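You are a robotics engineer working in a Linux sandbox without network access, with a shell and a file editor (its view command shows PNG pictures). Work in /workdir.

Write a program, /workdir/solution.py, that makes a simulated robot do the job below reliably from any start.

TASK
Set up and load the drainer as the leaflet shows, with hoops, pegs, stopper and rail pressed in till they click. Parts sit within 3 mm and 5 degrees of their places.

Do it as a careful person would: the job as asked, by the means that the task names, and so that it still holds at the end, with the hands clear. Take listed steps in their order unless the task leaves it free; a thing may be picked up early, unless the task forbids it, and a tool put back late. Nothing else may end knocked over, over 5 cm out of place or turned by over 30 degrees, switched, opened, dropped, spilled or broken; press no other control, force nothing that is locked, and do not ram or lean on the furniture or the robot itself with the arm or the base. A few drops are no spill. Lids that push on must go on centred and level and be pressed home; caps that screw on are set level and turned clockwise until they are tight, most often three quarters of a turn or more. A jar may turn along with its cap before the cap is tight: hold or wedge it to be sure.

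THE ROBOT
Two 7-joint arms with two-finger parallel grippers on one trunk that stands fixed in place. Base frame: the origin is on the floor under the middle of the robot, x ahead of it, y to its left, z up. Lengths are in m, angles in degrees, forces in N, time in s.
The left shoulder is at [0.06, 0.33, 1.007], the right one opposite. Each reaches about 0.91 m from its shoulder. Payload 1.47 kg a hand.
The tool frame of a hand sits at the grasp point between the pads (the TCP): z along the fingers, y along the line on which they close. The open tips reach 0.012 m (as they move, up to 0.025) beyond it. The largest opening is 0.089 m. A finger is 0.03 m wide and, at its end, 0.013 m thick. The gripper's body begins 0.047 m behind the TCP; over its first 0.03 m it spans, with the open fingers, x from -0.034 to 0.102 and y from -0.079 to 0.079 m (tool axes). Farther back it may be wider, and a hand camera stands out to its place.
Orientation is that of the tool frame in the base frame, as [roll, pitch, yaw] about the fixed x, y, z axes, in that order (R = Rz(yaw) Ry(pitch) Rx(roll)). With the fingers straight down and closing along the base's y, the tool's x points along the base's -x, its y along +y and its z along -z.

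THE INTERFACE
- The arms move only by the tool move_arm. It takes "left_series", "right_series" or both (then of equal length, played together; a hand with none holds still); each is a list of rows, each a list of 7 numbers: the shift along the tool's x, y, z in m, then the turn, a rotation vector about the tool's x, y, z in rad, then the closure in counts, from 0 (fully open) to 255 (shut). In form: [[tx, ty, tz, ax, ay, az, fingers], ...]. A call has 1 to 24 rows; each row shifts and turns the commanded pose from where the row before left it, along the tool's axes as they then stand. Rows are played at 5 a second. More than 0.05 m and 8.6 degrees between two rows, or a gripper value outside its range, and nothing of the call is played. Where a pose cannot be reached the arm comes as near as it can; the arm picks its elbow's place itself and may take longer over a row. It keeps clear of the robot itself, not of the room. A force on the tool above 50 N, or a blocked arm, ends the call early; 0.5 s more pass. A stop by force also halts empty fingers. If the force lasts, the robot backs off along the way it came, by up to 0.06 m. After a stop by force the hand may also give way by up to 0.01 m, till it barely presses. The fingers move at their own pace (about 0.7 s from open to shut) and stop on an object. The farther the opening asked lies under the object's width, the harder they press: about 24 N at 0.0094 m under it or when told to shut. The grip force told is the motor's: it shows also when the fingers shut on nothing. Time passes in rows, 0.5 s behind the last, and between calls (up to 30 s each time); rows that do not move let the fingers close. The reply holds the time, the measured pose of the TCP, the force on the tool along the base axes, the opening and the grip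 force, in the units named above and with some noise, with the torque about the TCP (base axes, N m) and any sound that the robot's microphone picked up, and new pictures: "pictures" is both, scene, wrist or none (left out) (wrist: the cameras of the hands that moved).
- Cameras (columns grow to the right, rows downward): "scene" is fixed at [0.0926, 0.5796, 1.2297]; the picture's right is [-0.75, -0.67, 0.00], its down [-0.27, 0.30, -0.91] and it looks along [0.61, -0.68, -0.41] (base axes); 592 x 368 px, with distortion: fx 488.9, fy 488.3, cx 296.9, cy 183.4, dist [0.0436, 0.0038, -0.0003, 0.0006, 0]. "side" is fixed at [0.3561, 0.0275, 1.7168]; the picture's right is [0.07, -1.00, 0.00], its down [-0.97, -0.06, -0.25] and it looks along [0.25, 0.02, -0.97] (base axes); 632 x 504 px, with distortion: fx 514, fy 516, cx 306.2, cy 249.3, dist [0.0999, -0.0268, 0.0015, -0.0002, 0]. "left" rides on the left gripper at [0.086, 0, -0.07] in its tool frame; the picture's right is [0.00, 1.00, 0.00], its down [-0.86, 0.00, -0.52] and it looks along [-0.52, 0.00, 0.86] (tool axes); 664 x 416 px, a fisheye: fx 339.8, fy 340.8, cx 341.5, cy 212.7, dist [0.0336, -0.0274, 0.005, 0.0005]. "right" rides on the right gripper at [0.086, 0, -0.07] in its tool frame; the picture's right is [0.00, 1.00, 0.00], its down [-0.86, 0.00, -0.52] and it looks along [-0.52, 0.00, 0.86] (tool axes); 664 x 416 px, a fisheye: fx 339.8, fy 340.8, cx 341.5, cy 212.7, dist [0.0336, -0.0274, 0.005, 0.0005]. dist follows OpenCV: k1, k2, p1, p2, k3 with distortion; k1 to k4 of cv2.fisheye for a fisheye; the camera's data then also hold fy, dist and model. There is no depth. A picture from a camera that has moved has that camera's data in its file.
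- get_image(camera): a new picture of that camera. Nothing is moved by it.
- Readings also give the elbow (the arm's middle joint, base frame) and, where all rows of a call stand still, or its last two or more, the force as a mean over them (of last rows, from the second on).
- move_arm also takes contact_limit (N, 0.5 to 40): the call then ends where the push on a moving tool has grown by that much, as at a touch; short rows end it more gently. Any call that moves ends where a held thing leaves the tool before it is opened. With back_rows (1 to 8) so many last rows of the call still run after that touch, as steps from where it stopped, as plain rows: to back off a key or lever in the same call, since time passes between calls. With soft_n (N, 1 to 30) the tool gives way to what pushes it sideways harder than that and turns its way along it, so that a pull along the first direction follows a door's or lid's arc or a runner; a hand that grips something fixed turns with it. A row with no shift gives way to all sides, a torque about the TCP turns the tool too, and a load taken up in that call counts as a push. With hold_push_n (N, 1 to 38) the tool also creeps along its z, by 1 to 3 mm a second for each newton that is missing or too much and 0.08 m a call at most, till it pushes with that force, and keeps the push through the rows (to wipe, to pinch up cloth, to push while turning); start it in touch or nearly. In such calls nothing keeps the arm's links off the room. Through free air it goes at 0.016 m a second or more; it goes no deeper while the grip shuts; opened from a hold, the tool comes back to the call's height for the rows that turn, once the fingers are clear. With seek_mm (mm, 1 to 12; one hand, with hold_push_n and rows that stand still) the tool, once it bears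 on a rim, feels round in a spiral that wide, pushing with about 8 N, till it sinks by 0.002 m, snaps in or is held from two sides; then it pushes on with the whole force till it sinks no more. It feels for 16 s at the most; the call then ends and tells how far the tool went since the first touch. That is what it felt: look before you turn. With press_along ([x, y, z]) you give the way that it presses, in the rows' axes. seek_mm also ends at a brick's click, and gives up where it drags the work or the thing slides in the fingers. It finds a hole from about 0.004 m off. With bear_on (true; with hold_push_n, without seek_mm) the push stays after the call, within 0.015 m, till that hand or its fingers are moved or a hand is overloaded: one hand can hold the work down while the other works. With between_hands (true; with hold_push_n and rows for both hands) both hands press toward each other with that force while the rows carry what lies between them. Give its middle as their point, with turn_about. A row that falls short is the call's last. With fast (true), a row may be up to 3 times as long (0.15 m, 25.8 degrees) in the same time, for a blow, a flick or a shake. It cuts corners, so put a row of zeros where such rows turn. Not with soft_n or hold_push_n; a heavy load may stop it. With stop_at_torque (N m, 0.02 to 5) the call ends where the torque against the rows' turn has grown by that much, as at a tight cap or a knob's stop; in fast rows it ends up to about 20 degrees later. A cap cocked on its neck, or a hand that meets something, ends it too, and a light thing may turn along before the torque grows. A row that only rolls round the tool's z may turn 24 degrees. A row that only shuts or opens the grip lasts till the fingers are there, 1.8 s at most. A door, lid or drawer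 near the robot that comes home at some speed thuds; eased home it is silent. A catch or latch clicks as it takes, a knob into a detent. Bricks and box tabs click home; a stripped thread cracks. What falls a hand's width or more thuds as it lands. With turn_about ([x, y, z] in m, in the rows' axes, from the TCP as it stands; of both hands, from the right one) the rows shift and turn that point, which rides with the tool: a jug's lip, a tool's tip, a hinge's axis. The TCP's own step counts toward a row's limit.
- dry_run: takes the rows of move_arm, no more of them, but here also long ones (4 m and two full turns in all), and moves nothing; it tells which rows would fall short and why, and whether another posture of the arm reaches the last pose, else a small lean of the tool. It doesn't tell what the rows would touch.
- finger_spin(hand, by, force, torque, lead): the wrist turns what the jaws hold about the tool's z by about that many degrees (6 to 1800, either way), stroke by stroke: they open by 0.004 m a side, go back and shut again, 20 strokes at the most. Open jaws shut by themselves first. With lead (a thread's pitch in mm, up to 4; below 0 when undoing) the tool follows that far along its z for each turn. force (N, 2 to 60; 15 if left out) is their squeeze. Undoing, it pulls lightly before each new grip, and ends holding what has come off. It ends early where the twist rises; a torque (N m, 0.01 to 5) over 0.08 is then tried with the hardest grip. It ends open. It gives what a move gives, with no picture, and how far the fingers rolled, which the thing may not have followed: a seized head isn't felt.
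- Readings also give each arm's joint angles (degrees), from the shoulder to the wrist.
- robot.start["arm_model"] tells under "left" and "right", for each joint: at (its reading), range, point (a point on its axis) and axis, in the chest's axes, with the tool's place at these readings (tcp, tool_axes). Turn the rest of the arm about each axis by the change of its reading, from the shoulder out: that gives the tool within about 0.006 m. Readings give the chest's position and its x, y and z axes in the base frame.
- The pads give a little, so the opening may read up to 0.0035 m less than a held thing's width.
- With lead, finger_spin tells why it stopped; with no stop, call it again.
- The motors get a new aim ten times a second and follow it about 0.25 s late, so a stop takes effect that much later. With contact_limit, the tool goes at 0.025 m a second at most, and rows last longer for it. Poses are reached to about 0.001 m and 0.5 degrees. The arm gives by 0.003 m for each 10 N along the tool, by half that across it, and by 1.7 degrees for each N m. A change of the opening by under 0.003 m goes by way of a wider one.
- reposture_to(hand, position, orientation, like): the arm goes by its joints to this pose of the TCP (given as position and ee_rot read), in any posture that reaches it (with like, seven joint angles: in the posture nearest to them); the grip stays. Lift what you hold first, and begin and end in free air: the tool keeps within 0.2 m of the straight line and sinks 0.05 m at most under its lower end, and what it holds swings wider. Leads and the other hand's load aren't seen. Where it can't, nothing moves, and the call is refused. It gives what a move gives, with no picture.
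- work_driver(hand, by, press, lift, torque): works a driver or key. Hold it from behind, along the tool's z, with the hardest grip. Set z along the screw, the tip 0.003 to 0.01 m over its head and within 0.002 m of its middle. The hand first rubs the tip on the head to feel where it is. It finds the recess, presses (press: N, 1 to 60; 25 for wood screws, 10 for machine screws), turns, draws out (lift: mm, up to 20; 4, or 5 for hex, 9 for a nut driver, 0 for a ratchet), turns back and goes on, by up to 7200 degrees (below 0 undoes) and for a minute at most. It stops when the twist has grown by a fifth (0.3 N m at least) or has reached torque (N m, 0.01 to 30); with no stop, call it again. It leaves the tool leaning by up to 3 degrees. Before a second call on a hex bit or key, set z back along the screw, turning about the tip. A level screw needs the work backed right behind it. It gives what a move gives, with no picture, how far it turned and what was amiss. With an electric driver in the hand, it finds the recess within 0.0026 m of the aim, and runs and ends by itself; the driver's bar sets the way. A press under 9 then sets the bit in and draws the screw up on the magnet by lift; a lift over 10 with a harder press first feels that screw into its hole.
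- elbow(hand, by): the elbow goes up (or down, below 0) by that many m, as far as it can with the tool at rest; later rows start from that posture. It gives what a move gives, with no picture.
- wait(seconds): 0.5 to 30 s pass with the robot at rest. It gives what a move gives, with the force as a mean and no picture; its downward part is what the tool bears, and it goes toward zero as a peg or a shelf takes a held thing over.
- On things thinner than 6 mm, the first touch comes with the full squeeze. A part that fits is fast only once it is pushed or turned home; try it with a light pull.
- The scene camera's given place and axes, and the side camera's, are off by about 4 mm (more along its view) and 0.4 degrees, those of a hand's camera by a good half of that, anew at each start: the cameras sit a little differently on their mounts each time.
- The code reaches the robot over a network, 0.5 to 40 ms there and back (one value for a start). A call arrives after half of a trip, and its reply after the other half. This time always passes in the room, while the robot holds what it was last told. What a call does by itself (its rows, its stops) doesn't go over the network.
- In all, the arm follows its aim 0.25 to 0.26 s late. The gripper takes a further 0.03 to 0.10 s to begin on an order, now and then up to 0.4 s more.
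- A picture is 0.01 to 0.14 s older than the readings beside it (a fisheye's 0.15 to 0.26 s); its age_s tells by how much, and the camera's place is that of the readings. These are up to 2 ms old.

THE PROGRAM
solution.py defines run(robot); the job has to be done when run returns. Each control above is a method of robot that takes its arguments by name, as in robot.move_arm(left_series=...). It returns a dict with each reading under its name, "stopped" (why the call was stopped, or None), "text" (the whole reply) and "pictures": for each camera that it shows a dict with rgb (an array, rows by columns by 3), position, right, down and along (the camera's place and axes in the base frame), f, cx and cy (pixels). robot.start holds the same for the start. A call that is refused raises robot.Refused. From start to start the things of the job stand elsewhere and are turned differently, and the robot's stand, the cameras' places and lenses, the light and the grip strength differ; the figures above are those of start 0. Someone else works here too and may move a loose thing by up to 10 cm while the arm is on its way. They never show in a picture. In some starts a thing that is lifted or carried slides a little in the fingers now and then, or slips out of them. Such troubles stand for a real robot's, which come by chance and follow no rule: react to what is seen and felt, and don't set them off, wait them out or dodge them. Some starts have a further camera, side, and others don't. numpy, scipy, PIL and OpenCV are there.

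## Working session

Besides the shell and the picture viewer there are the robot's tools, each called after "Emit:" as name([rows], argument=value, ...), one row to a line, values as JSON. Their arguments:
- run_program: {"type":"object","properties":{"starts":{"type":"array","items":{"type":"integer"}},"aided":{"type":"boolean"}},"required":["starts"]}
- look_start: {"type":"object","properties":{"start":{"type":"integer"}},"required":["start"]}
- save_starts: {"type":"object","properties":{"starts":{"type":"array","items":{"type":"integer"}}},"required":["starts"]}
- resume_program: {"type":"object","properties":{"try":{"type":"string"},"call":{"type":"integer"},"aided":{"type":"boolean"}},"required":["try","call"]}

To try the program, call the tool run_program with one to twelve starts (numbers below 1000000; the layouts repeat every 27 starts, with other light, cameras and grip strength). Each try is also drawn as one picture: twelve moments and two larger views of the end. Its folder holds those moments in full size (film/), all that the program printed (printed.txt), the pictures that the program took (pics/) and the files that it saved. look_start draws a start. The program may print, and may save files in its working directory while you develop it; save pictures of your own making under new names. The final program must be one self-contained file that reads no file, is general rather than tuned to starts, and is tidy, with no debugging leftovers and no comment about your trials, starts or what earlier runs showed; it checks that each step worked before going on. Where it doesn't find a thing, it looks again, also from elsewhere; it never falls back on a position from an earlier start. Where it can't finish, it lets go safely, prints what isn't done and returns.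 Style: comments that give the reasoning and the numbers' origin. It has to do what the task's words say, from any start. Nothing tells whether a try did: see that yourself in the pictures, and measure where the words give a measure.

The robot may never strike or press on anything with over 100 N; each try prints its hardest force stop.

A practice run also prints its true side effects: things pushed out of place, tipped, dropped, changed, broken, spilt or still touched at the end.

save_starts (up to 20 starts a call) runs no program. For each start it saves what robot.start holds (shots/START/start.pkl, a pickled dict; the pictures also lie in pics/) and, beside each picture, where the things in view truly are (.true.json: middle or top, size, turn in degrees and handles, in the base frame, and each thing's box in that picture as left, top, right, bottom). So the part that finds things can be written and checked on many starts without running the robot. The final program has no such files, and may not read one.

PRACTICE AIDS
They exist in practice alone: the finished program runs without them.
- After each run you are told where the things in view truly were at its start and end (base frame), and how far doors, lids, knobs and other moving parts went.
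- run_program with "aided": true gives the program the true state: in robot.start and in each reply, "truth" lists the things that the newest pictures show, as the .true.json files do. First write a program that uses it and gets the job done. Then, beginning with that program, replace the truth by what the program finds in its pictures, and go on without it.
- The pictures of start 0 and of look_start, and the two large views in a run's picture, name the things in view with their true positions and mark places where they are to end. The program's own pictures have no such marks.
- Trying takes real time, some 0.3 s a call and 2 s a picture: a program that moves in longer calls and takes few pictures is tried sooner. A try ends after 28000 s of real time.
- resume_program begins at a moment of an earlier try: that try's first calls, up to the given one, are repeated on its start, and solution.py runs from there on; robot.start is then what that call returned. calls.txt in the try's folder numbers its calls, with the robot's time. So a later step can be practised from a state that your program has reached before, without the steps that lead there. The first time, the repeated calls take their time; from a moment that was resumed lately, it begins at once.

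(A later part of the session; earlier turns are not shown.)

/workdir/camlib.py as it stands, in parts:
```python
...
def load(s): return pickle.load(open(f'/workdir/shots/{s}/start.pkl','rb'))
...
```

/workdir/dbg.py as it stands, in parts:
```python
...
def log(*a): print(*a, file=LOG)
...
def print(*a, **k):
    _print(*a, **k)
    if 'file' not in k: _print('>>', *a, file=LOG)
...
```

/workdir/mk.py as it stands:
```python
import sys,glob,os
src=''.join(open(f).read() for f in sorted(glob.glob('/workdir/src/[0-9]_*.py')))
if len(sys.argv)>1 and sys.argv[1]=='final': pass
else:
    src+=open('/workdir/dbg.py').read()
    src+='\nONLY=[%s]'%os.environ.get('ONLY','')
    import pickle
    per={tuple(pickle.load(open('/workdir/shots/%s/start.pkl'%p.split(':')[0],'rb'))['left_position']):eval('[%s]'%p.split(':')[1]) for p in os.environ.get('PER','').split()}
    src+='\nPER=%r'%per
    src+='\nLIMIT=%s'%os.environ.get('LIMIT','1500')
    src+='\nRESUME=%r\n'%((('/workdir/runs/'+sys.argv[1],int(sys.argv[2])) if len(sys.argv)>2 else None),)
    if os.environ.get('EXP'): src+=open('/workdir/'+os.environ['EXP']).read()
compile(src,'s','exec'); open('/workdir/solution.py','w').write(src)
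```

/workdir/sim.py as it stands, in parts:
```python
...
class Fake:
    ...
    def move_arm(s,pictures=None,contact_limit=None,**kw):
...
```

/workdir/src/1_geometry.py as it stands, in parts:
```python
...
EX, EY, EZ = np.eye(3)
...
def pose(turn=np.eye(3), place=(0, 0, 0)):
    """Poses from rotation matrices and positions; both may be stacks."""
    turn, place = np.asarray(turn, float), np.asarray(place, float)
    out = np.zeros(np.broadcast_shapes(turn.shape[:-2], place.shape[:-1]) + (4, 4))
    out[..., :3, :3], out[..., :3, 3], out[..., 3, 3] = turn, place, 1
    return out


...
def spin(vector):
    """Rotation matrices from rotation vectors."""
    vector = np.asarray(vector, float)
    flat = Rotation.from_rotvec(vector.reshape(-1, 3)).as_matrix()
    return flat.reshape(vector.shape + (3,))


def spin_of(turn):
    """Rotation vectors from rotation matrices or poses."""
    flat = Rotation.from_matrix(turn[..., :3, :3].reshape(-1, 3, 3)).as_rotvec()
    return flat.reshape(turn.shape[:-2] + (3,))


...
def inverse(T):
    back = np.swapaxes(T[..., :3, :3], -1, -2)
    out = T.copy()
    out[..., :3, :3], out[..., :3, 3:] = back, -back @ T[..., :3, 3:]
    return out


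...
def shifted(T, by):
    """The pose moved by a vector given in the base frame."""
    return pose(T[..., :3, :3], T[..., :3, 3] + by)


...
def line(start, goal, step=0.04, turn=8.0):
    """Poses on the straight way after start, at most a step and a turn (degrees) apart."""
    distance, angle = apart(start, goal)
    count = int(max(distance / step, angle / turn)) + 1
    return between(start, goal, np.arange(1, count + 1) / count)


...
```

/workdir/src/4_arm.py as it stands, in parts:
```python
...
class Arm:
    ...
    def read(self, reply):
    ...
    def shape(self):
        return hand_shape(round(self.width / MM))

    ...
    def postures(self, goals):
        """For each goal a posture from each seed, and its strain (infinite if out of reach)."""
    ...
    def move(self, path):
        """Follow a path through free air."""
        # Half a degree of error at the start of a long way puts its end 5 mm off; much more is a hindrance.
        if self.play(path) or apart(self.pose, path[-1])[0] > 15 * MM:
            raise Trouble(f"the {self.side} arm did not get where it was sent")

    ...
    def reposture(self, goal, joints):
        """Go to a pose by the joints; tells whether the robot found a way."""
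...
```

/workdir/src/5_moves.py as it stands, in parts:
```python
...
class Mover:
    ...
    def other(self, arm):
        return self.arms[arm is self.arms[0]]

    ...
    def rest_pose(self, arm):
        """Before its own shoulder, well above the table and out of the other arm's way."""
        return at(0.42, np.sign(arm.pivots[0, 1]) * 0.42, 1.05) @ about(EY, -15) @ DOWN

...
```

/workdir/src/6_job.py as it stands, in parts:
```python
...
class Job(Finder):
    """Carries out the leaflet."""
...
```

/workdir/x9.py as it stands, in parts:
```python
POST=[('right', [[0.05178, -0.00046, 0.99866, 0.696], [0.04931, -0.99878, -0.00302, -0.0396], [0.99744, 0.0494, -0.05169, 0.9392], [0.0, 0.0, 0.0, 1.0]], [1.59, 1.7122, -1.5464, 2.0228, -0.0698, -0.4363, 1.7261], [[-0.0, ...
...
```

```bash
cd /workdir; cat src/5_moves.py; cat lg.sh
```

```text
# ---------------------------------------------------------------- planning and moving

DOWN = about(EX, 180)       # fingers down, camera on the far side
BACK_OFF, RISE = 0.025, 0.045   # the hand leaves a grip along its fingers, then upward
SPARE_TO_TAKE, SPARE_TO_LEAVE = (12 * MM, 7 * MM), 7 * MM    # opening beyond the part's width
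HEADROOM = 0.06             # a hand that holds something keeps that much higher
# How far the finger tips reach past the gripped point, and what a shallow grip costs.
DEPTHS = [(12 * MM, 0), (9 * MM, 0.1), (6 * MM, 0.3), (4 * MM, 0.6), (3 * MM, 0.9), (2 * MM, 1.4), (1 * MM, 2)]


def hover_over(tool):
    return shifted(tool @ at(z=-BACK_OFF), RISE * EZ)


def aimed(eyes, target, headings):
    """Camera poses at the eyes that look at the target; the picture's top points to the heading."""
    along = unit(np.asarray(target) - eyes)
    right = unit(np.cross(along, spin(np.radians(headings)[..., None] * EZ)[..., 0]))
    return pose(np.stack(np.broadcast_arrays(right, np.cross(along, right), along), -1), eyes)


def unlike(views, target):
    """A dislike of the directions from which a target has been seen: one view tells little of depth."""
    seen = unit(np.array([view.camera[:3, 3] for view in views]).reshape(-1, 3) - target)
    return lambda rays: 3 * np.sum((rays @ seen.T) ** 4, 1)


def effort(a, b):
    """What it costs to go from one posture to another; a quarter turn of one joint costs 0.4."""
    return 0.16 * np.sum((a - b) ** 2, -1)


Grip = collections.namedtuple("Grip", "arm hold width spare depth cost posture")   # hold: the thing in the tool frame


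class Mover:
    """Moves the two arms among the things that are known."""

    def __init__(self, robot):
        self.robot, self.board = robot, None
        self.arms = [Arm(robot, side, self.listen) for side in ("left", "right")]
        self.things, self.room = [], []
        self.fast, self.shaken = set(), set()   # parts that have clicked, and that may have come loose again
        self.blocked = []                       # grips on the way to which the hand met something

    def listen(self, reply):
        """A snap is a part going home, a pop one coming loose."""
        heard = " ".join(text for text in reply["text"].splitlines() if text.startswith("heard"))
        for sound in re.findall("snap|pop", heard):
            held = {arm.load for arm in self.arms if arm.load and arm.load.kind in CLICKING}
            parts = (held if sound == "snap" else held & self.fast) or self.suspects()
            if sound == "snap":
                self.fast |= parts
                self.shaken -= parts
            elif not parts & self.shaken:       # a suspect that was fast after all pops as it is gripped
                self.fast -= parts
                self.shaken |= parts

    def suspects(self):
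        """The clicked parts that a hand may just have pushed, itself or through loose things; else the nearest."""
        clicked, found = self.fast | self.shaken, set()
        others = [thing for thing in self.things if thing.kind not in (TRAY, PARTS_BOARD)]
        pushers = [(arm.shape, arm.trail) for arm in self.arms]
        for shape, places in pushers:
            for thing in [t for t in others if gaps(shape, places, [t], 6 * MM).min() < 6 * MM]:
                others.remove(thing)
                if thing in clicked:
                    found.add(thing)
                else:
                    pushers.append((thing.shape, thing.pose[None]))
        return found or set(sorted(clicked, key=lambda part: min(
            gaps(shape, places, [part], 1.0).min() for shape, places in pushers))[:1])

    def other(self, arm):
        return self.arms[arm is self.arms[0]]

    def obstacles(self, but=None):
        return [thing for thing in self.things + self.room if thing is not but]

    def route(self, arm, start, joints, goal, posture, hand, load=None, hold=None, slants=(0, 0)):
        """The lowest way up, across and down that is clear: its poses and postures, or None.

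        On the way across the tool turns as it would if every joint went evenly
        to its new angle. That takes the way round that the joints' ranges allow.
        High up the arm reaches less far, so it may have to climb, after 7 cm, or come down at a slant.
        """
        step, turn, margin = (0.03, 6, 0.014) if load else (0.04, 7.5, 0.022)
        turns = arm.forward(np.linspace(joints, posture, 21))[0]
        count = int(max(apart(start, goal)[0] / step, 20 * apart(turns[:-1], turns[1:])[1].max() / turn)) + 2
        direct = pose(arm.forward(np.linspace(joints, posture, count))[0][:, :3, :3],
                      np.linspace(start[:3, 3], goal[:3, 3], count))
        direct[0], direct[-1] = start, goal
        obstacles = self.obstacles(load)
        for lift in (0, 0.02, 0.04, 0.06, 0.08, 0.10, 0.125, 0.15, 0.18, 0.22, 0.26):
            across = direct.copy()
            across[:, 2, 3] = np.maximum(direct[:, 2, 3], direct[:, 2, 3].min() + lift)
            knee = shifted(start, min((across[0] - start)[2, 3], 0.07 if slants[0] else 1) * EZ)
            across[:, 0, 3] -= np.linspace(*slants * (across[[0, -1]] - [knee, goal])[:, 2, 3], count)
            climb, descent = line(knee, across[0], step, turn)[:-1], line(across[-1], goal, step, turn)
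            exposed = np.concatenate([climb, across, descent] if slants[1] else [climb, across])
            if gaps(hand, exposed, obstacles, margin).min() < margin:
                continue
            if load and gaps(load.shape, exposed @ hold, obstacles, margin).min() < margin:
                continue
            # The repeated poses at both corners keep the lagging arm from cutting them.
            path = np.concatenate([line(start, knee, step, turn), climb, across, across[-1:], descent])
            track = arm.track(path, joints)
            if len(track) < len(path):
                late = len(path) - len(track) < len(descent) + count / 2
                more = (slants[0], 0.7) if late else (0.7, slants[1])
                return self.route(arm, start, joints, goal, posture, hand, load, hold, more) if lift and more != slants else None
            if self.other(arm).load and arm.distance_to(self.other(arm), track) < 0:
                continue
            forearm = arm.balls(track)[:, :len(arm.FOREARM)].reshape(-1, 3)
            if all(t.shape.nearest(apply(inverse(t.pose), forearm), 0.08) >= 0.08 for t in obstacles):
                return path, track
        return None

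    def make_way(self, arm, track):
        """Send the other arm away if this one would come within 3 cm of it."""
        if arm.distance_to(self.other(arm), track) < 0.03 and not self.other(arm).load:
            self.park(self.other(arm))

    def follow_route(self, arm, path, track):
        self.make_way(arm, track)
        arm.move(path)

    def rest_pose(self, arm):
        """Before its own shoulder, well above the table and out of the other arm's way."""
        return at(0.42, np.sign(arm.pivots[0, 1]) * 0.42, 1.05) @ about(EY, -15) @ DOWN

    def way_for(self, arm, start, joints, goal, posture):
        """A route for the hand as it is now, with whatever it holds."""
        return self.route(arm, start, joints, goal, posture, arm.shape, arm.load, arm.hold)

    def park(self, arm):
        rest = self.rest_pose(arm)
        postures, strains = arm.postures(rest)
        way = self.way_for(arm, arm.pose, arm.joints, rest, postures[np.argmin(strains)])
        if way and arm.distance_to(self.other(arm), way[1]) > 0:
            arm.move(way[0])
        else:
            self.withdraw(arm)
            arm.reposture(rest, postures[np.argmin(strains)])

    def withdraw(self, arm):
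        """Up and back toward the arm's place of rest, as far as it gets without turning the tool."""
        back, ways, obstacles = pose(arm.aim[:3, :3], self.rest_pose(arm)[:3, 3]), [], self.obstacles(arm.load)
        bodies = [(arm.shape, np.eye(4))] + ([(arm.load.shape, arm.hold)] if arm.load else [])
        for height in np.array([1.0, 0.97, 0.94, 0.91, 0.88]) + HEADROOM * bool(arm.load):
            raised = shifted(arm.aim, max(height - arm.aim[2, 3], 0) * EZ)
            if not ways or all(gaps(shape, line(raised, back) @ hold, obstacles, 0.02).min() >= 0.02 for shape, hold in bodies):
                path = np.concatenate([line(arm.aim, raised), [raised], line(raised, back)])
                ways.append([arm.aim, *path[:len(arm.track(path, arm.joints))]])
        way = min(ways, key=lambda way: round(apart(way[-1], back)[0], 2))
        if apart(arm.aim, way[-1])[0] > 0.02:
            arm.play(np.array(way[1:]))

    def gates(self, arm, goal, posture):
        """Where a hand can set out from to reach a pose in about the given posture: (pose, joints).

        Rows cannot set the elbow. If it is wrong where the arm stands, the arm
        must first move by its joints, which it may do only well above the table.
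        """
        way = self.way_for(arm, arm.pose, arm.joints, goal, posture)
        if way and np.degrees(np.abs(way[1][-1] - posture)).max() < 25:
            yield arm.pose, arm.joints
        shoulder, partner = arm.pivots[0], self.other(arm)
        outward = shoulder + 0.48 * unit((goal[:3, 3] - shoulder) * (1, 1, 0))
        for x, y, _ in (outward, self.rest_pose(arm)[:3, 3], goal[:3, 3]):
            gate, joints = pose(goal[:3, :3], (x, y, max(goal[2, 3], 1.05 + HEADROOM * bool(arm.load)))), posture
            for station in line(goal, gate):
                joints = arm.solve(station, joints, 4)[0]
            if (np.isfinite(arm.strain(joints)) and not (partner.load and arm.distance_to(partner, joints) < 0.06)
                    and self.way_for(arm, gate, joints, goal, posture)):
                yield gate, joints

    def get_to(self, arm, goal, posture):
        """Bring a hand to a pose, in about the given posture; tells whether there was a way."""
        for gate, joints in self.gates(arm, goal, posture):
            if gate is not arm.pose:
                self.withdraw(arm)
                self.make_way(arm, np.linspace(arm.joints, joints, 20))
                if not arm.reposture(gate, joints):
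                    continue
            way = self.way_for(arm, arm.pose, arm.joints, goal, posture)
            if way:
                self.follow_route(arm, *way)
                return True
        return False

    def travel(self, arm, goal, posture):
        if not self.get_to(arm, goal, posture):
            raise Trouble(f"the {arm.side} arm finds no way")

    def clearance(self, tool, width, spare, thing):
        """How near the hand comes to other things at a grip: open on the way there, shut above it."""
        rises = np.array([0, 0.02, 0.045, 0.08])[:, None] * EZ
        way_in = np.concatenate([[tool @ at(z=-BACK_OFF / 2)], shifted(tool @ at(z=-BACK_OFF), rises)])
        obstacles, least = self.obstacles(thing), 8 * MM
        for opening, places in ((width + spare, tool[None]), (width, shifted(tool, rises)), (width + spare, way_in)):
            if least > 0:
                least = gaps(hand_shape(round(opening / MM)), places, obstacles, least).min()
        return least

    def plan(self, thing, goals, lift, extra=0.0):
        """The best grip with which one arm can carry a thing to one of the goals, or None.

        lift is the offset from a goal at which the carrying ends; extra is a
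        cost for each goal. Reach is worked out for all grips at once, the slower
        collision checks only for those that may still beat the best so far.
        """
        kind, options = thing.kind, []
        nominal = kind.frames @ at(z=-0.015)
        for arm in self.arms:
            first, before = arm.postures(thing.pose @ nominal)
            last, after = arm.postures(goals[:, None] @ nominal)
            costs = before[:, :, None] + after[:, :, None] + effort(first[:, :, None], last[:, :, None])
            costs = costs.reshape(*costs.shape[:2], -1)
            least = costs.min(-1) + kind.costs + np.reshape(extra, (-1, 1))
            for k, g in np.argwhere(np.isfinite(least)):
                i, j = divmod(np.argmin(costs[k, g]), len(arm.SEEDS))
                options.append((least[k, g], arm, goals[k], g, first[g, i], last[k, g, j]))
        known = {}

        def squeeze(tool, width, spare):
            """What it costs to bring the hand that close to things; under 1 mm is too close."""
            key = (tool.round(4) + 0.0).tobytes(), width, spare
            if key not in known:
                tried = any(apart(tool, other)[0] < 0.01 and abs(tool[:3, 1] @ other[:3, 1]) > 0.93 for other in self.blocked)
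                gap = 0 if tried else self.clearance(tool, width, spare, thing)
                known[key] = 1.5 * (1 - gap / (8 * MM)) ** 2 if gap > 1 * MM else np.inf
            return known[key]

        best, failures = None, 0
        for cost, arm, goal, g, first, last in sorted(options, key=lambda option: option[0]):
            bound, choice, width = best.cost - 0.05 if best else np.inf, None, kind.widths[g]
            if cost >= bound or failures > 25:
                break
            for aside, (depth, shallow), (narrow, spare) in itertools.product(kind.asides, DEPTHS, enumerate(SPARE_TO_TAKE)):
                hold = at(x=aside, z=tip_reach(width) - depth) @ inverse(kind.frames[g])
                total = cost + shallow + 0.4 * narrow + 0.6 * bool(aside)
                if total < bound:
                    total += squeeze(thing.pose @ inverse(hold), width, spare)
                if total < bound:
                    total += squeeze(goal @ inverse(hold), width, SPARE_TO_LEAVE)
                if total < bound and all(hand_shape(round((width + s) / MM)).nearest(apply(hold, kind.shape.points), MM)
                                         >= MM for s in (spare, SPARE_TO_LEAVE)):
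                    bound, choice = total, Grip(arm, hold, width, spare, depth, total, None)
            if choice:
                tool = thing.pose @ inverse(choice.hold)
                first = arm.solve(tool, first, 6)[0]
                approach = arm.follow(line(tool, hover_over(tool)), first)
                if approach is not None and self.carriage(arm, tool, first, thing, choice.hold, width, goal, last, lift):
                    best = choice._replace(posture=approach[-1])
                else:
                    failures += 1
        return best

    def carriage(self, arm, tool, joints, thing, hold, width, goal, posture, lift):
        """The route of a held thing to its place above the goal, if the arm can also finish from there."""
        final = goal @ inverse(hold)
        above = shifted(final, lift)
        way = self.route(arm, tool, joints, above, arm.solve(above, posture, 8)[0],
                         hand_shape(round(width / MM)), thing, hold)
        if way and arm.follow(np.concatenate([line(above, final), line(final, hover_over(final))]), way[1][-1]) is not None:
            return way
        return None

    def carry(self, arm, goals, lift):
        """Carry what the arm holds to above the easiest of the goals, by rows alone if it can; gives that goal."""
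        finals = goals @ inverse(arm.hold)
        postures, strains = arm.postures(finals)
        costs = strains + effort(postures, arm.joints)
        least, choice = np.inf, None
        for k, seed in zip(*np.unravel_index(np.argsort(costs, None), costs.shape)):
            if costs[k, seed] >= least:
                break
            gap = self.clearance(finals[k], arm.width, SPARE_TO_LEAVE, arm.load)
            total = costs[k, seed] + 1.5 * (1 - gap / (8 * MM)) ** 2
            if gap > -2 * MM and total < least:     # the last of the way is felt, so a graze does no harm
                way = self.carriage(arm, arm.pose, arm.joints, arm.load, arm.hold, arm.width, goals[k], postures[k, seed], lift)
                if total + 3 * (not way) < least:
                    least, choice = total + 3 * (not way), (k, seed, way)
        if not choice:
            raise Trouble(f"there is no way to carry the {arm.load.kind.name}")
        k, seed, way = choice
        if way:
            self.follow_route(arm, *way)
        else:
            above = shifted(finals[k], lift)
            self.travel(arm, above, arm.solve(above, postures[k, seed], 8)[0])
        return goals[k]

    def hands(self):
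        return [(arm.shape, arm.pose) for arm in self.arms]

    def vantage(self, arm, points, but, dislike):
        """The best pose from which an arm's camera sees the points: (cost, tool, posture).

        dislike gives a cost for each direction in which the camera may stand.
        """
        target = points.mean(0)
        ways = [(about(EZ, heading) @ about(EY, slope))[:3, 2]
                for heading in range(0, 360, 15) for slope in (20, 40, 55, 70, 80)]
        eyes = target + np.concatenate([np.array(ways) * distance for distance in (0.24, 0.30, 0.38)])
        tools = aimed(eyes[:, None], target, np.arange(0, 360, 45)).reshape(-1, 4, 4) @ inverse(arm.mount)
        tools = tools[tools[:, 2, 2] < -0.3]
        postures, strains = arm.postures(tools)
        costs = 0.5 * strains + effort(postures, arm.joints) + 0.4      # 0.4: for moving at all
        postures = np.vstack([arm.joints, postures[np.arange(len(tools)), costs.argmin(1)]])
        tools, costs = np.concatenate([[arm.pose], tools]), np.r_[0, costs.min(1)]
        rays = (tools @ arm.mount)[:, :3, 3] - target
        costs += (np.linalg.norm(rays, axis=1) / 0.27) ** 2 + dislike(unit(rays))
        partner = self.other(arm)
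        blockers = [(t.shape, t.pose) for t in self.things if t is not but]
        alike = [(t.shape, t.pose) for t in self.things if but and t is not but and t.kind.colour == but.kind.colour]
        best = (np.inf, None, None)
        for i in np.argsort(costs):
            if costs[i] >= best[0]:
                break
            if partner.load and arm.distance_to(partner, postures[i]) < 0.025:
                continue
            if gaps(arm.shape, tools[i:i + 1], self.obstacles(), 0.03)[0] < 0.03:
                continue
            sight = Sight(arm, tools[i], [(arm.shape, tools[i]), (partner.shape, partner.pose)])
            # Edges are faint before a background of their own colour.
            behind = 2.5 * points - 1.5 * sight.camera[:3, 3]
            total = costs[i] + 7 * (1 - np.mean(sight.shows(points, blockers) * (0.6 + 0.4 * sight.shows(behind, alike))))
            if total < best[0] and (i == 0 or any(self.gates(arm, tools[i], postures[i]))):
                best = (total, tools[i], postures[i])
        return best

    def face(self, arms, points, but, dislike):
        """Bring the best placed of the arms to its vantage; gives that arm, or None."""
        for _ in range(2):      # the robot may leave the elbow elsewhere than it was asked to
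            (cost, tool, posture), arm = min(((self.vantage(arm, points, but, dislike), arm) for arm in arms),
                                             key=lambda choice: choice[0][0])
            if np.isfinite(cost) and (apart(arm.pose, tool)[0] < MM or self.get_to(arm, tool, posture)):
                return arm
        return None

    def look(self, *arms):
        """A picture from each of the arms. A still row first: a picture is up to 0.26 s old."""
        reply = self.robot.move_arm(pictures="wrist", **{a.side + "_series": [[0] * 6 + [a.closure]] for a in arms})
        for arm in self.arms:
            arm.read(reply)
        self.listen(reply)
        return [View(reply["pictures"][arm.side]["rgb"], arm, self.hands()) for arm in arms]
for d in runs/$1_start*; do echo "--- $d"; grep -h "${2:-pop\|^##\|^>>\|suspects\|sink div\|sink cup\|Error\|locate.*False}" $d/log.txt | sed 's/array//g; s/  */ /g' | cut -c1-${3:-170}; done
```

```bash
cd /workdir; cat x9.py t62.py; ls runs/042_start0; export OMP_NUM_THREADS=1; timeout 60 python3 t62.py | head -120
```

```text
POST=[('right', [[0.05178, -0.00046, 0.99866, 0.696], [0.04931, -0.99878, -0.00302, -0.0396], [0.99744, 0.0494, -0.05169, 0.9392], [0.0, 0.0, 0.0, 1.0]], [1.59, 1.7122, -1.5464, 2.0228, -0.0698, -0.4363, 1.7261], [[-0.0, -0.05234, 0.99863, -0.04612], [-1.0, 0.0, 0.0, 0.0], [-0.0, -0.99863, -0.05234, 0.02226], [0.0, 0.0, 0.0, 1.0]]), ('right', [[-0.70649, 0.00257, 0.70772, 0.6932], [-0.02961, 0.99901, -0.03318, -0.0373], [-0.70711, -0.0444, -0.70571, 0.9935], [0.0, 0.0, 0.0, 1.0]], [0.5044, 0.3892, -0.0227, 1.7191, -0.8744, 0.4782, -1.9897], [[0.0, 0.70711, -0.70711, 0.05675], [1.0, 0.0, 0.0, 0.0], [0.0, -0.70711, -0.70711, 0.09015], [0.0, 0.0, 0.0, 1.0]]), ('right', [[0.17179, 0.0006, 0.98513, 0.696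], [0.0069, -0.99998, -0.0006, -0.0958], [0.98511, 0.0069, -0.17179, 0.9977], [0.0, 0.0, 0.0, 1.0]], [0.1152, 0.3246, 0.363, 1.9932, -2.3981, 0.7383, 2.4976], [[0.0, -0.17365, 0.98481, -0.09981], [-1.0, 0.0, 0.0, 0.0], [0.0, -0.98481, -0.17365, 0.03818], [0.0, 0.0, 0.0, 1.0]]), ('left', [[-0.70143, -0.00434, 0.71272, 0.6924], [-0.03185, 0.99917, -0.02526, -0.0899], [-0.71203, -0.04042, -0.70099, 0.9939], [0.0, 0.0, 0.0, 1.0]], [0.7749, 0.6196, -0.1571, 1.3875, -0.6807, 0.5777, -1.9705], [[0.0, 0.70711, -0.70711, 0.05642], [1.0, 0.0, 0.0, 0.0], [0.0, -0.70711, -0.70711, 0.09032], [0.0, 0.0, 0.0, 1.0]]), ('right', [[0.70914, -0.002, 0.70507, 0.694], [0.02476, -0.99931, -0.02775, -0.0889], [0.70463, 0.03714, -0.7086, 0.9941], [0.0, 0.0, 0.0, 1.0]], [0.7453, 0.3368, -0.3962, 1.8553, -0.6528, 0.3176, 0.9634], [[0.0, -0.70711, 0.70711, -0.05695], [-1.0, 0.0, 0.0, 0.0], [0.0, -0.70711, -0.70711, 0.0897], [0.0, 0.0, 0.0, 1.0]]), ('right', [[0.08254, -0.00779, 0.99656, 0.6959], [0.02196, -0.99971, -0.00963, -0.1912], [0.99635, 0.02268, -0.08235, 0.9945], [0.0, 0.0, 0.0, 1.0]], [0.4957, 0.5847, -0.1344, 2.1537, 0.4381, -1.0856, -0.1239], [[-0.00358, -0.08017, 0.99678, -0.10153], [-0.99999, -0.00175, -0.00373, 0.00049], [0.00205, -0.99678, -0.08016, 0.029], [0.0, 0.0, 0.0, 1.0]])]
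def work(job):
    data=[]
    for k,(side,P,q,hold) in enumerate(POST):
        if k in (4,5): continue
        R=job.arms[side=='right']; job.park(job.other(R)) if False else None
        P=np.array(P); P=pose(spin(spin_of(P)),P[:3,3]); hold=np.array(hold); top=shifted(P,0.06*EZ)
        O=job.other(R); rest=job.rest_pose(O); Q,S=O.postures(rest); O.reposture(rest,Q[np.argmin(S)])
        ok=R.reposture(shifted(top,0.06*EZ),np.array(q)); log('##',k,side,ok)
        if not ok: continue
        R.move(line(R.aim,top)); foot=hold[:3,3]
        def off(): return (apply(R.pose,foot)-apply(top,foot))*1e3+(0,0,100)
        for rep in range(6):
            for name,step,gain,opt in (('g1',1,0.4,dict(contact_limit=2)),('g2',2,0.4,dict(contact_limit=2)),('p1',1,0.4,{}),('o1',1,0,{}),('slow',0,0,dict(contact_limit=2)),('slowp',0,0,{}),('one',0,0,{})):
                R.move(line(R.aim,top)); corr=np.zeros(3); L=[]
                R.play(line(R.aim,shifted(top,-9*MM*EZ),3.1*MM),**opt); L.append(off())
                if step:
                    for h in np.arange(91-step,72.9,-step):
                        corr[:2]-=gain*off()[:2]
                        R.play([shifted(top,(corr+(0,0,h-100))*MM)],**opt); L.append(off())
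                else:
                    R.play(line(R.aim,shifted(top,-15*MM*EZ),1.1*MM),**opt); L.append(off())
                    R.play(line(R.aim,shifted(top,-24*MM*EZ),(30 if name=='one' else 1.01)*MM),**opt); L.append(off())
                data.append((k,name,np.array(L))); pickle.dump(data,open('glide.pkl','wb'))
        R.move(line(R.aim,shifted(top,0.06*EZ)))
Job.work=work; Job.finish=lambda job:0
import pickle,numpy as np,collections,sys
np.set_printoptions(precision=2,suppress=True,linewidth=200)
D=pickle.load(open(sys.argv[1]+'/glide.pkl','rb'))
G=collections.defaultdict(list)
for k,name,L in D: G[name,k].append(L)
for (name,k),Ls in sorted(G.items()):
    A=np.array(Ls)
    if A.shape[1]>3:
        B=A[:,A.shape[1]//3:]
        print(name,k,'mean',B.mean((0,1))[:2],'sd',B.std((0,1))[:2],'step sd',np.diff(B,axis=1).std((0,1)),'max|.|',np.abs(B[...,:2]).max(1).mean(0))
    else:
        d=A[:,2]-A[:,1]
        print(name,k,'end mean',A[:,2].mean(0),'sd',A[:,2].std(0),'change mean',d.mean(0)[:2],'sd',d.std(0)[:2])
for name in ('g1','o1'):
  for L in G[name,1][:2]: print(name); print(L.T.round(1))
calls.txt
film
film.png
glide.pkl
log.txt
pics
printed.txt
solution.py
start.pklTraceback (most recent call last):
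  File "/workdir/t62.py", line 3, in <module>
    D=pickle.load(open(sys.argv[1]+'/glide.pkl','rb'))
                       ~~~~~~~~^^^
IndexError: list index out of range
```

```bash
cd /workdir; export OMP_NUM_THREADS=1; timeout 60 python3 t62.py runs/042_start0 | head -120; python3 - <<'E'
import pickle,numpy as np
np.set_printoptions(precision=2,suppress=True,linewidth=200)
D=pickle.load(open('/workdir/runs/042_start0/glide.pkl','rb'))
for k in range(4):
    A=np.array([L for kk,n,L in D if kk==k and n=='o1'])
    A=A-A.mean(1,keepdims=True); A[:,:,2]-=np.linspace(9,-9,A.shape[1])
    print(k,'acf',[ (A[:,l:]*A[:,:A.shape[1]-l]).mean((0,1)).round(2) for l in range(4)])
    print('  across reps',A.mean(0).std(0), 'cov',np.cov(A.reshape(-1,3).T).round(2).tolist())
E
```

```text
g1 0 mean [0.02 0.03] sd [0.35 0.48] step sd [0.48 0.68 0.48] max|.| [0.76 0.95]
g1 1 mean [0.02 0.04] sd [0.46 0.51] step sd [0.69 0.74 0.37] max|.| [0.87 1.07]
g1 2 mean [-0.01  0.02] sd [0.45 0.41] step sd [0.63 0.56 0.49] max|.| [0.98 0.86]
g1 3 mean [-0.05 -0.  ] sd [0.47 0.42] step sd [0.67 0.67 0.64] max|.| [1.12 0.75]
g2 0 mean [ 0.07 -0.08] sd [0.4  0.44] step sd [0.55 0.43 0.58] max|.| [0.7  0.69]
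g2 1 mean [-0.01 -0.08] sd [0.46 0.41] step sd [0.67 0.61 0.57] max|.| [0.82 0.61]
g2 2 mean [ 0.12 -0.09] sd [0.43 0.49] step sd [0.67 0.77 0.58] max|.| [0.8  0.83]
g2 3 mean [ 0.09 -0.14] sd [0.44 0.4 ] step sd [0.57 0.51 0.6 ] max|.| [0.78 0.75]
o1 0 mean [ 0.94 -0.66] sd [0.62 0.78] step sd [0.52 0.5  0.46] max|.| [1.6  1.61]
o1 1 mean [ 0.4  -2.43] sd [0.44 1.34] step sd [0.41 0.76 0.61] max|.| [1.   3.07]
o1 2 mean [ 0.24 -0.85] sd [0.76 1.12] step sd [0.56 0.66 0.49] max|.| [1.26 1.73]
o1 3 mean [ 0.41 -0.8 ] sd [1.21 1.41] step sd [0.46 0.48 0.5 ] max|.| [1.68 2.09]
one 0 end mean [ 1.16 -0.6  76.35] sd [1.68 1.44 0.51] change mean [-0.54  0.48] sd [0.8  1.79]
one 1 end mean [ 0.06 -2.47 76.99] sd [0.36 1.9  0.7 ] change mean [-0.28  0.8 ] sd [0.35 2.53]
one 2 end mean [-0.04  0.22 75.13] sd [0.73 1.19 1.38] change mean [-0.57  0.74] sd [0.27 0.47]
one 3 end mean [ 0.61 -1.49 77.23] sd [0.89 1.68 0.92] change mean [-0.02 -0.29] sd [0.72 0.39]
p1 0 mean [0.02 0.03] sd [0.4  0.45] step sd [0.51 0.46 0.5 ] max|.| [0.83 0.89]
p1 1 mean [ 0.04 -0.05] sd [0.41 0.41] step sd [0.66 0.58 0.45] max|.| [0.79 0.91]
p1 2 mean [-0.02  0.03] sd [0.48 0.49] step sd [0.72 0.69 0.48] max|.| [0.96 0.99]
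p1 3 mean [0.02 0.04] sd [0.39 0.49] step sd [0.6  0.68 0.77] max|.| [0.8  0.93]
slow 0 end mean [ 2.26 -1.9  76.08] sd [0.61 0.6  0.56] change mean [ 0.83 -0.2 ] sd [0.41 0.47]
slow 1 end mean [ 0.17 -2.   76.91] sd [0.21 1.84 0.9 ] change mean [ 0.18 -0.57] sd [0.42 0.53]
slow 2 end mean [ 0.48 -0.31 75.11] sd [0.72 1.32 1.45] change mean [-0.11  0.95] sd [0.98 2.52]
slow 3 end mean [ 0.44 -1.29 77.06] sd [1.14 1.07 0.54] change mean [-0.02 -0.28] sd [1.54 1.27]
slowp 0 end mean [ 2.94 -3.23 75.83] sd [0.8  0.91 0.53] change mean [ 0.08 -0.85] sd [0.75 0.55]
slowp 1 end mean [ 0.35 -2.74 77.14] sd [0.8  1.54 0.4 ] change mean [ 0.13 -0.69] sd [1.13 0.78]
slowp 2 end mean [ 0.58 -0.68 74.36] sd [0.6  1.31 1.85] change mean [0.13 0.07] sd [0.48 0.58]
slowp 3 end mean [ 0.28 -1.82 77.19] sd [0.87 1.24 0.84] change mean [-0.14 -0.36] sd [0.62 0.62]
g1
[[-0.3 -0.4 -0.1 -0.2  0.6  0.8 -0.  -0.1 -0.8  0.7 -0.7 -0.8  0.3  0.2  0.8  0.1 -0.  -0.4 -0.3]
 [-0.5 -0.1 -0.5 -0.3  0.2 -0.1  0.8  0.7 -0.1 -0.2 -0.1 -0.4  0.4  0.5 -0.6  0.1  0.  -0.4 -0.1]
 [89.8 89.8 89.2 88.  87.6 86.5 85.4 84.4 83.3 82.2 80.9 80.2 78.8 77.9 76.9 75.6 74.7 74.3 73.3]]
g1
[[ 0.1  0.1 -0.3 -0.5  0.4  0.4  0.3  0.4 -0.3 -0.2  0.4 -0.1 -0.2 -0.3  0.7  0.5 -0.1 -0.  -0.1]
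 [-3.5 -2.  -1.1 -1.1 -0.3 -0.4 -0.7 -0.5  0.2  0.1  0.7 -0.1 -0.1 -0.2 -1.1  0.6  0.4  0.1  0.1]
 [92.  90.4 90.1 89.  87.5 87.8 86.8 85.4 84.5 83.4 82.2 81.3 80.3 79.1 78.2 77.1 76.7 75.1 73.7]]
o1
[[ 0.4  0.4  0.3 -0.1 -0.  -0.2 -0.2 -0.  -0.  -0.1 -0.1 -0.2  0.5  0.4  0.4 -0.  -0.1 -0.   0.1]
 [-0.6 -0.7 -0.7 -1.2 -0.9 -1.  -1.  -0.8 -0.8 -0.8 -0.8 -0.9 -1.6 -1.5 -1.6 -1.6 -1.6 -1.8 -1.7]
 [90.7 89.8 88.4 88.5 87.1 86.2 86.2 84.9 83.8 82.7 81.4 80.5 79.6 78.1 78.  76.5 75.5 74.3 73.4]]
o1
[[ 0.1  0.6  0.4  0.4  0.3  0.5 -0.2 -0.5  0.4  0.3  0.6 -0.1  0.5 -0.4 -0.5 -0.5  0.1  0.4  0.3]
 [-4.  -4.  -4.1 -4.1 -4.1 -3.6 -3.1 -4.  -3.6 -3.6 -4.6 -3.6 -4.7 -4.9 -4.9 -4.9  0.4  0.1 -0.1]
 [92.4 91.6 90.4 90.5 89.2 86.9 86.9 84.6 83.9 84.1 82.5 81.4 80.1 79.3 78.  78.  75.2 73.5 72.4]]
0 acf [array([0.2 , 0.26, 0.14]), array([0.1 , 0.15, 0.04]), array([0.07, 0.09, 0.03]), array([ 0.05,  0.06, -0.  ])]
  across reps [0.3  0.36 0.17] cov [[0.21, -0.13, -0.0], [-0.13, 0.27, 0.01], [-0.0, 0.01, 0.14]]
1 acf [array([0.13, 0.56, 0.29]), array([0.04, 0.31, 0.08]), array([0.  , 0.11, 0.02]), array([-0.02, -0.11, -0.01])]
  across reps [0.16 0.26 0.23] cov [[0.13, 0.04, -0.01], [0.04, 0.56, -0.18], [-0.01, -0.18, 0.29]]
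2 acf [array([0.15, 0.2 , 0.19]), array([0.01, 0.02, 0.07]), array([0.04, 0.07, 0.01]), array([ 0.03, -0.01, -0.03])]
  across reps [0.18 0.22 0.15] cov [[0.15, -0.01, -0.01], [-0.01, 0.2, 0.02], [-0.01, 0.02, 0.19]]
3 acf [array([0.15, 0.22, 0.17]), array([0.05, 0.1 , 0.03]), array([0.01, 0.06, 0.01]), array([ 0.02,  0.02, -0.02])]
  across reps [0.21 0.27 0.17] cov [[0.16, 0.01, -0.03], [0.01, 0.22, -0.03], [-0.03, -0.03, 0.17]]
```

```bash
cd /workdir; sed -n 8,16p runs/042_start0/calls.txt | cut -c1-400; python3 - <<'E'
import pickle
s=pickle.load(open('/workdir/runs/042_start0/start.pkl','rb'))
for k,v in s.items():
    if k not in('pictures','text','truth'): print(k,repr(v)[:300])
E
sed -n 20,60p runs/042_start0/log.txt | cut -c1-150
```

```text
8 13.4 s move_arm
9 14.1 s move_arm
10 14.8 s move_arm
11 15.6 s move_arm
12 16.3 s move_arm
13 17.0 s move_arm
14 17.7 s move_arm
15 18.4 s move_arm
16 19.1 s move_arm
stopped None
time_s 0.0
left_position [0.3602, 0.1538, 1.0924]
left_ee_rot [-180.0, 0.0, 180.0]
left_contact_force [-0.3, 0.2, 0.4]
left_torque [0.03, -0.04, 0.0]
left_gripper_width 0.0888
left_grasp_force 0.1
left_joint angles [53.2, -26.5, -17.3, 120.3, -7.7, 85.2, -141.7]
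left_elbow [0.022, 0.4073, 1.2891]
right_position [0.4213, -0.1916, 1.0847]
right_ee_rot [180.0, 0.0, -180.0]
right_contact_force [0.4, -0.2, -0.1]
right_torque [0.0, 0.01, -0.02]
right_gripper_width 0.0891
right_grasp_force 0.0
right_joint angles [81.7, -28.9, -46.5, 114.7, -20.6, 86.3, -139.6]
right_elbow [0.0832, -0.4444, 1.2815]
chest position [0.0002, -0.0001, 1.0069]
chest axes [[1.0, 0.0, 0.0], [0.0, 1.0, 0.0], [0.0, 0.0, 1.0]]
arm_model {'left': {'at': [53.19, -26.54, -17.31, 120.33, -7.67, 85.21, -141.74], 'range': [[-175.0, 175.0], [-116.0, 118.0], [-175.0, 175.0], [-3.0, 181.0], [-175.0, 175.0], [-95.0, 178.0], [-175.0, 175.0]], 'point': [[0.06, 0.33, 0.0], [0.06, 0.33, 0.0], [-0.0184, 0.4348, 0.2621], [0.0209, 0.4083, 0.2845], 
  #19 t21 r n1 c2 p[696.1 -39.6 976.6] e[ 0.4 -0.2  0.4] F[0 0 0] w89.1  
  #20 t22 r n1 c2 p[696.2 -39.6 974.1] e[ 0.6 -0.3 -1.1] F[0 0 0] w89.1  
  #21 t23 r n1 c2 p[696.3 -39.6 974.3] e[ 0.7 -0.4  0.1] F[0 0 1] w89.1  
  #22 t23 r n1 c2 p[695.5 -39.  973.4] e[0.1 0.1 0.2] F[ 0  0 -1] w89.1  
  #23 t24 r n1 c2 p[695.9 -39.9 972.1] e[ 0.3 -0.6 -0.1] F[ 0  0 -1] w89.1  
  #24 t25 r n1  p[695.5 -40.  998.4] e[-0.5 -0.4 -0.8] F[-1  0  0] w89.1  
  #25 t26 r n3 c2 p[695.5 -39.7 990.3] e[-0.5 -0.1  0.1] F[-1  0  0] w89.1  
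  #26 t27 r n1 c2 p[695.7 -40.  988.1] e[-0.5 -0.5 -0.1] F[0 0 0] w89.1  
  #27 t27 r n1 c2 p[696.7 -39.3 985.8] e[ 0.4 -0.1 -0.4] F[0 0 0] w89.1  
  #28 t28 r n1 c2 p[695.8 -39.9 983.9] e[-0.3 -0.7 -0.3] F[0 0 0] w89.1  
  #29 t29 r n1 c2 p[696.6 -39.3 981.6] e[ 0.4 -0.3 -0.6] F[0 0 0] w89.1  
  #30 t30 r n1 c2 p[696.4 -39.4 979.8] e[ 0.5 -0.4 -0.4] F[0 0 0] w89.1  
  #31 t30 r n1 c2 p[695.8 -40.  977.7] e[ 0.  -1.  -0.5] F[0 0 1] w89.1  
  #32 t31 r n1 c2 p[695.7 -40.2 975.9] e[-0.1 -1.4 -0.3] F[0 1 0] w89.1  
  #33 t32 r n1 c2 p[695.8 -40.2 974.5] e[-0.1 -1.8  0.3] F[ 0 -1  0] w89.1  
  #34 t32 r n1 c2 p[696.2 -39.9 972.2] e[ 0.2 -1.8 -0. ] F[0 0 0] w89.1  
  #35 t33 r n1  p[ 696.1  -40.8 1000.1] e[ 0.1 -1.2  0.9] F[0 0 0] w89.1  
  #36 t34 r n3  p[696.4 -40.7 990.5] e[ 0.4 -1.1  0.3] F[1 0 0] w89.1  
  #37 t35 r n1  p[695.6 -40.1 989.5] e[-0.2 -1.1  0.3] F[ 0  2 -1] w89.1  
  #38 t36 r n1  p[696.5 -39.5 988.2] e[ 0.5 -0.8 -0. ] F[0 1 0] w89.1  
  #39 t36 r n1  p[696.3 -39.5 987.2] e[ 0.5 -0.8 -0. ] F[0 0 0] w89.1  
  #40 t37 r n1  p[696.6 -39.5 986.4] e[ 0.9 -0.9  0.2] F[0 0 1] w89.1  
  #41 t38 r n1  p[696.6 -39.5 986.4] e[ 1.2 -0.9  1.2] F[1 0 0] w89.1  
  #42 t39 r n1  p[695.5 -40.2 984.4] e[ 0.3 -1.7  0.2] F[0 0 1] w89.1  
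  #43 t39 r n1  p[695.1 -39.6 983. ] e[-0.3 -1.4 -0.2] F[0 0 1] w89.1  
  #44 t40 r n1  p[695.8 -39.  982.2] e[ 0.  -0.9 -0. ] F[ 0 -1  0] w89.1  
  #45 t41 r n1  p[695.8 -38.9 981.2] e[-0.1 -0.7 -0. ] F[0 0 1] w89.1  
  #46 t42 r n1  p[695.7 -39.  979.9] e[-0.3 -0.6 -0.3] F[-2  1  1] w89.1  
  #47 t42 r n1  p[696.4 -38.6 978.9] e[ 0.3 -0.  -0.3] F[ 0 -1  0] w89.1  
  #48 t43 r n1  p[696.1 -38.6 977.7] e[ 0.2  0.2 -0.5] F[ 0 -1  0] w89.1  
  #49 t44 r n1  p[696.2 -39.  976.4] e[ 0.3  0.1 -0.8] F[0 0 0] w89.1  
  #50 t44 r n1  p[695.4 -39.4 975.7] e[-0.4 -0.1 -0.5] F[0 0 1] w89.1  
  #51 t45 r n1  p[696.3 -39.1 974.7] e[ 0.2  0.2 -0.5] F[ 0 -1  0] w89.1  
  #52 t46 r n1  p[695.7 -39.4 974.5] e[-0.2  0.   0.3] F[-1  0  0] w89.1  
  #53 t46 r n1  p[696.  -40.2 973.6] e[-0.1 -0.8  0.4] F[ 0 -1  0] w89.1  
  #54 t47 r n1  p[696.  -40.1 972.4] e[-0.  -1.   0.2] F[0 0 0] w89.1  
  #55 t48 r n1  p[697.3 -40.8 997.5] e[ 1.3 -1.2 -1.7] F[0 0 0] w89.1  
  #56 t49 r n3  p[695.9 -40.1 989.8] e[-0.1 -0.5 -0.4] F[-1 -1  0] w89.1  
  #57 t50 r n1  p[695.6 -39.9 988.9] e[-0.4 -0.3 -0.3] F[1 0 0] w89.1  
  #58 t50 r n1  p[695.8 -40.1 987.8] e[-0.2 -0.5 -0.4] F[ 0  0 -1] w89.1  
  #59 t51 r n1  p[695.8 -40.3 986.8] e[-0.2 -0.7 -0.4] F[0 0 1] w89.1  
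```

```bash
cd /workdir; head -1 x9.py > x10.py; cat >> x10.py <<'E'
def work(job):
    data={}
    side,P,q,hold=POST[1]
    R=job.arms[side=='right']; rb=job.robot
    P=np.array(P); P=pose(spin(spin_of(P)),P[:3,3]); top=shifted(P,0.06*EZ)
    O=job.other(R); rest=job.rest_pose(O); Q,S=O.postures(rest); O.reposture(rest,Q[np.argmin(S)])
    R.reposture(shifted(top,0.06*EZ),np.array(q)); R.move(line(R.aim,top))
    def raw(rows,**k):
        r=rb.move_arm(right_series=[[*row,0] for row in np.array(rows,float).tolist()],**k); R.read(r); return R.pose.copy(),np.degrees(R.joints)
    for name,row in (('t04',[0,4e-5,0,0,0,0]),('t06',[0,-6e-5,0,0,0,0]),('t14',[0,14e-5,0,0,0,0]),('r04',[0,0,0,0,0,4e-5]),('r06',[0,0,0,0,0,6e-5]),('r4',[0,0,0,0,0,-4e-4]),('r6',[0,0,0,0,0,6e-4])):
        a=R.pose.copy()
        for _ in range(5): raw([row]*24)
        d=inverse(a)@R.pose; log('##',name,d[:3,3]*1e3,np.degrees(spin_of(d)),'asked',np.array(row[:3])*120e3,np.degrees(row[3:])*120)
    for name,step in (('down',(7e-4/7,0,1e-4)),('y',(0,2e-4,0))):
        L=[]
        for s in (1,-1,1):
            for _ in range(25): L.append(raw([[*(s*np.array(step)),0,0,0]]))
        data[name]=L; pickle.dump(data,open('scan.pkl','wb'))
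    L=[]
    for _ in range(6):
        raw([[0.007,0,0.007,0,0,0]]); L.append(raw([[-0.007,0,-0.007,0,0,0]]))
        raw([[-0.007,0,-0.007,0,0,0]]); L.append(raw([[0.007,0,0.007,0,0,0]]))
    for _ in range(6):
        raw([[0.007,0,0.007,0,0,0]],contact_limit=3); L.append(raw([[-0.007,0,-0.007,0,0,0]],contact_limit=3))
    data['back']=L; pickle.dump(data,open('scan.pkl','wb'))
Job.work=work; Job.finish=lambda job:0
E
EXP=x10.py python3 mk.py
```

```text
(no output)
```

Emit:
run_program(starts=[0], aided=true)

```text
start 0: the program ran to its end; ended at 330 s after 224 calls; force stops 0; side effects: none; picture: runs/043_start0/film.png
truly, at the start (base frame, m): drainer base middle [0.701, -0.005, 0.767], turned -90.0 degrees; hooked cutlery cup middle [0.711, -0.283, 0.796], turned 17.0 degrees; cup divider middle [0.593, -0.141, 0.756], turned 25.0 degrees; saucer middle [0.716, 0.191, 0.813], turned -90.0 degrees; saucer middle [0.716, 0.256, 0.813], turned -90.0 degrees; amber tea glass middle [0.571, 0.185, 0.788], turned -90.0 degrees; amber tea glass middle [0.571, 0.275, 0.788], turned -90.0 degrees; saucer hoop middle [0.561, 0.105, 0.791], turned -90.0 degrees; saucer hoop middle [0.561, 0.06, 0.791], turned -90.0 degrees; saucer hoop middle [0.561, 0.015, 0.791], turned -90.0 degrees; orange peg middle [0.561, -0.035, 0.781], turned -90.0 degrees; orange peg middle [0.561, -0.08, 0.781], turned -90.0 degrees; black drain stopper middle [0.607, -0.322, 0.764], turned 60.0 degrees; steel rail middle [0.711, -0.19, 0.812], turned -90.0 degrees
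truly, at the end (base frame, m): drainer base middle [0.701, -0.005, 0.767], turned -90.0 degrees; hooked cutlery cup middle [0.711, -0.283, 0.796], turned 17.0 degrees; cup divider middle [0.593, -0.141, 0.756], turned 25.0 degrees; saucer middle [0.716, 0.191, 0.813], turned -90.0 degrees; saucer middle [0.716, 0.256, 0.813], turned -90.0 degrees; amber tea glass middle [0.571, 0.185, 0.788], turned -90.0 degrees; amber tea glass middle [0.571, 0.275, 0.788], turned -90.0 degrees; saucer hoop middle [0.561, 0.105, 0.791], turned -90.0 degrees; saucer hoop middle [0.561, 0.06, 0.791], turned -90.0 degrees; saucer hoop middle [0.561, 0.015, 0.791], turned -90.0 degrees; orange peg middle [0.561, -0.035, 0.781], turned -90.0 degrees; orange peg middle [0.561, -0.08, 0.781], turned -90.0 degrees; black drain stopper middle [0.607, -0.322, 0.764], turned 60.0 degrees; steel rail middle [0.711, -0.19, 0.812], turned -90.0 degrees; drainer leaflet middle [0.899, -0.005, 0.873], turned -90.0 degrees; brown parts board middle [0.656, -0.005, 0.778], turned -90.0 degrees
Not done: hoop, hoop, hoop, peg, peg, stopper, rail, cup, divider, saucer, saucer, glass, glass
```

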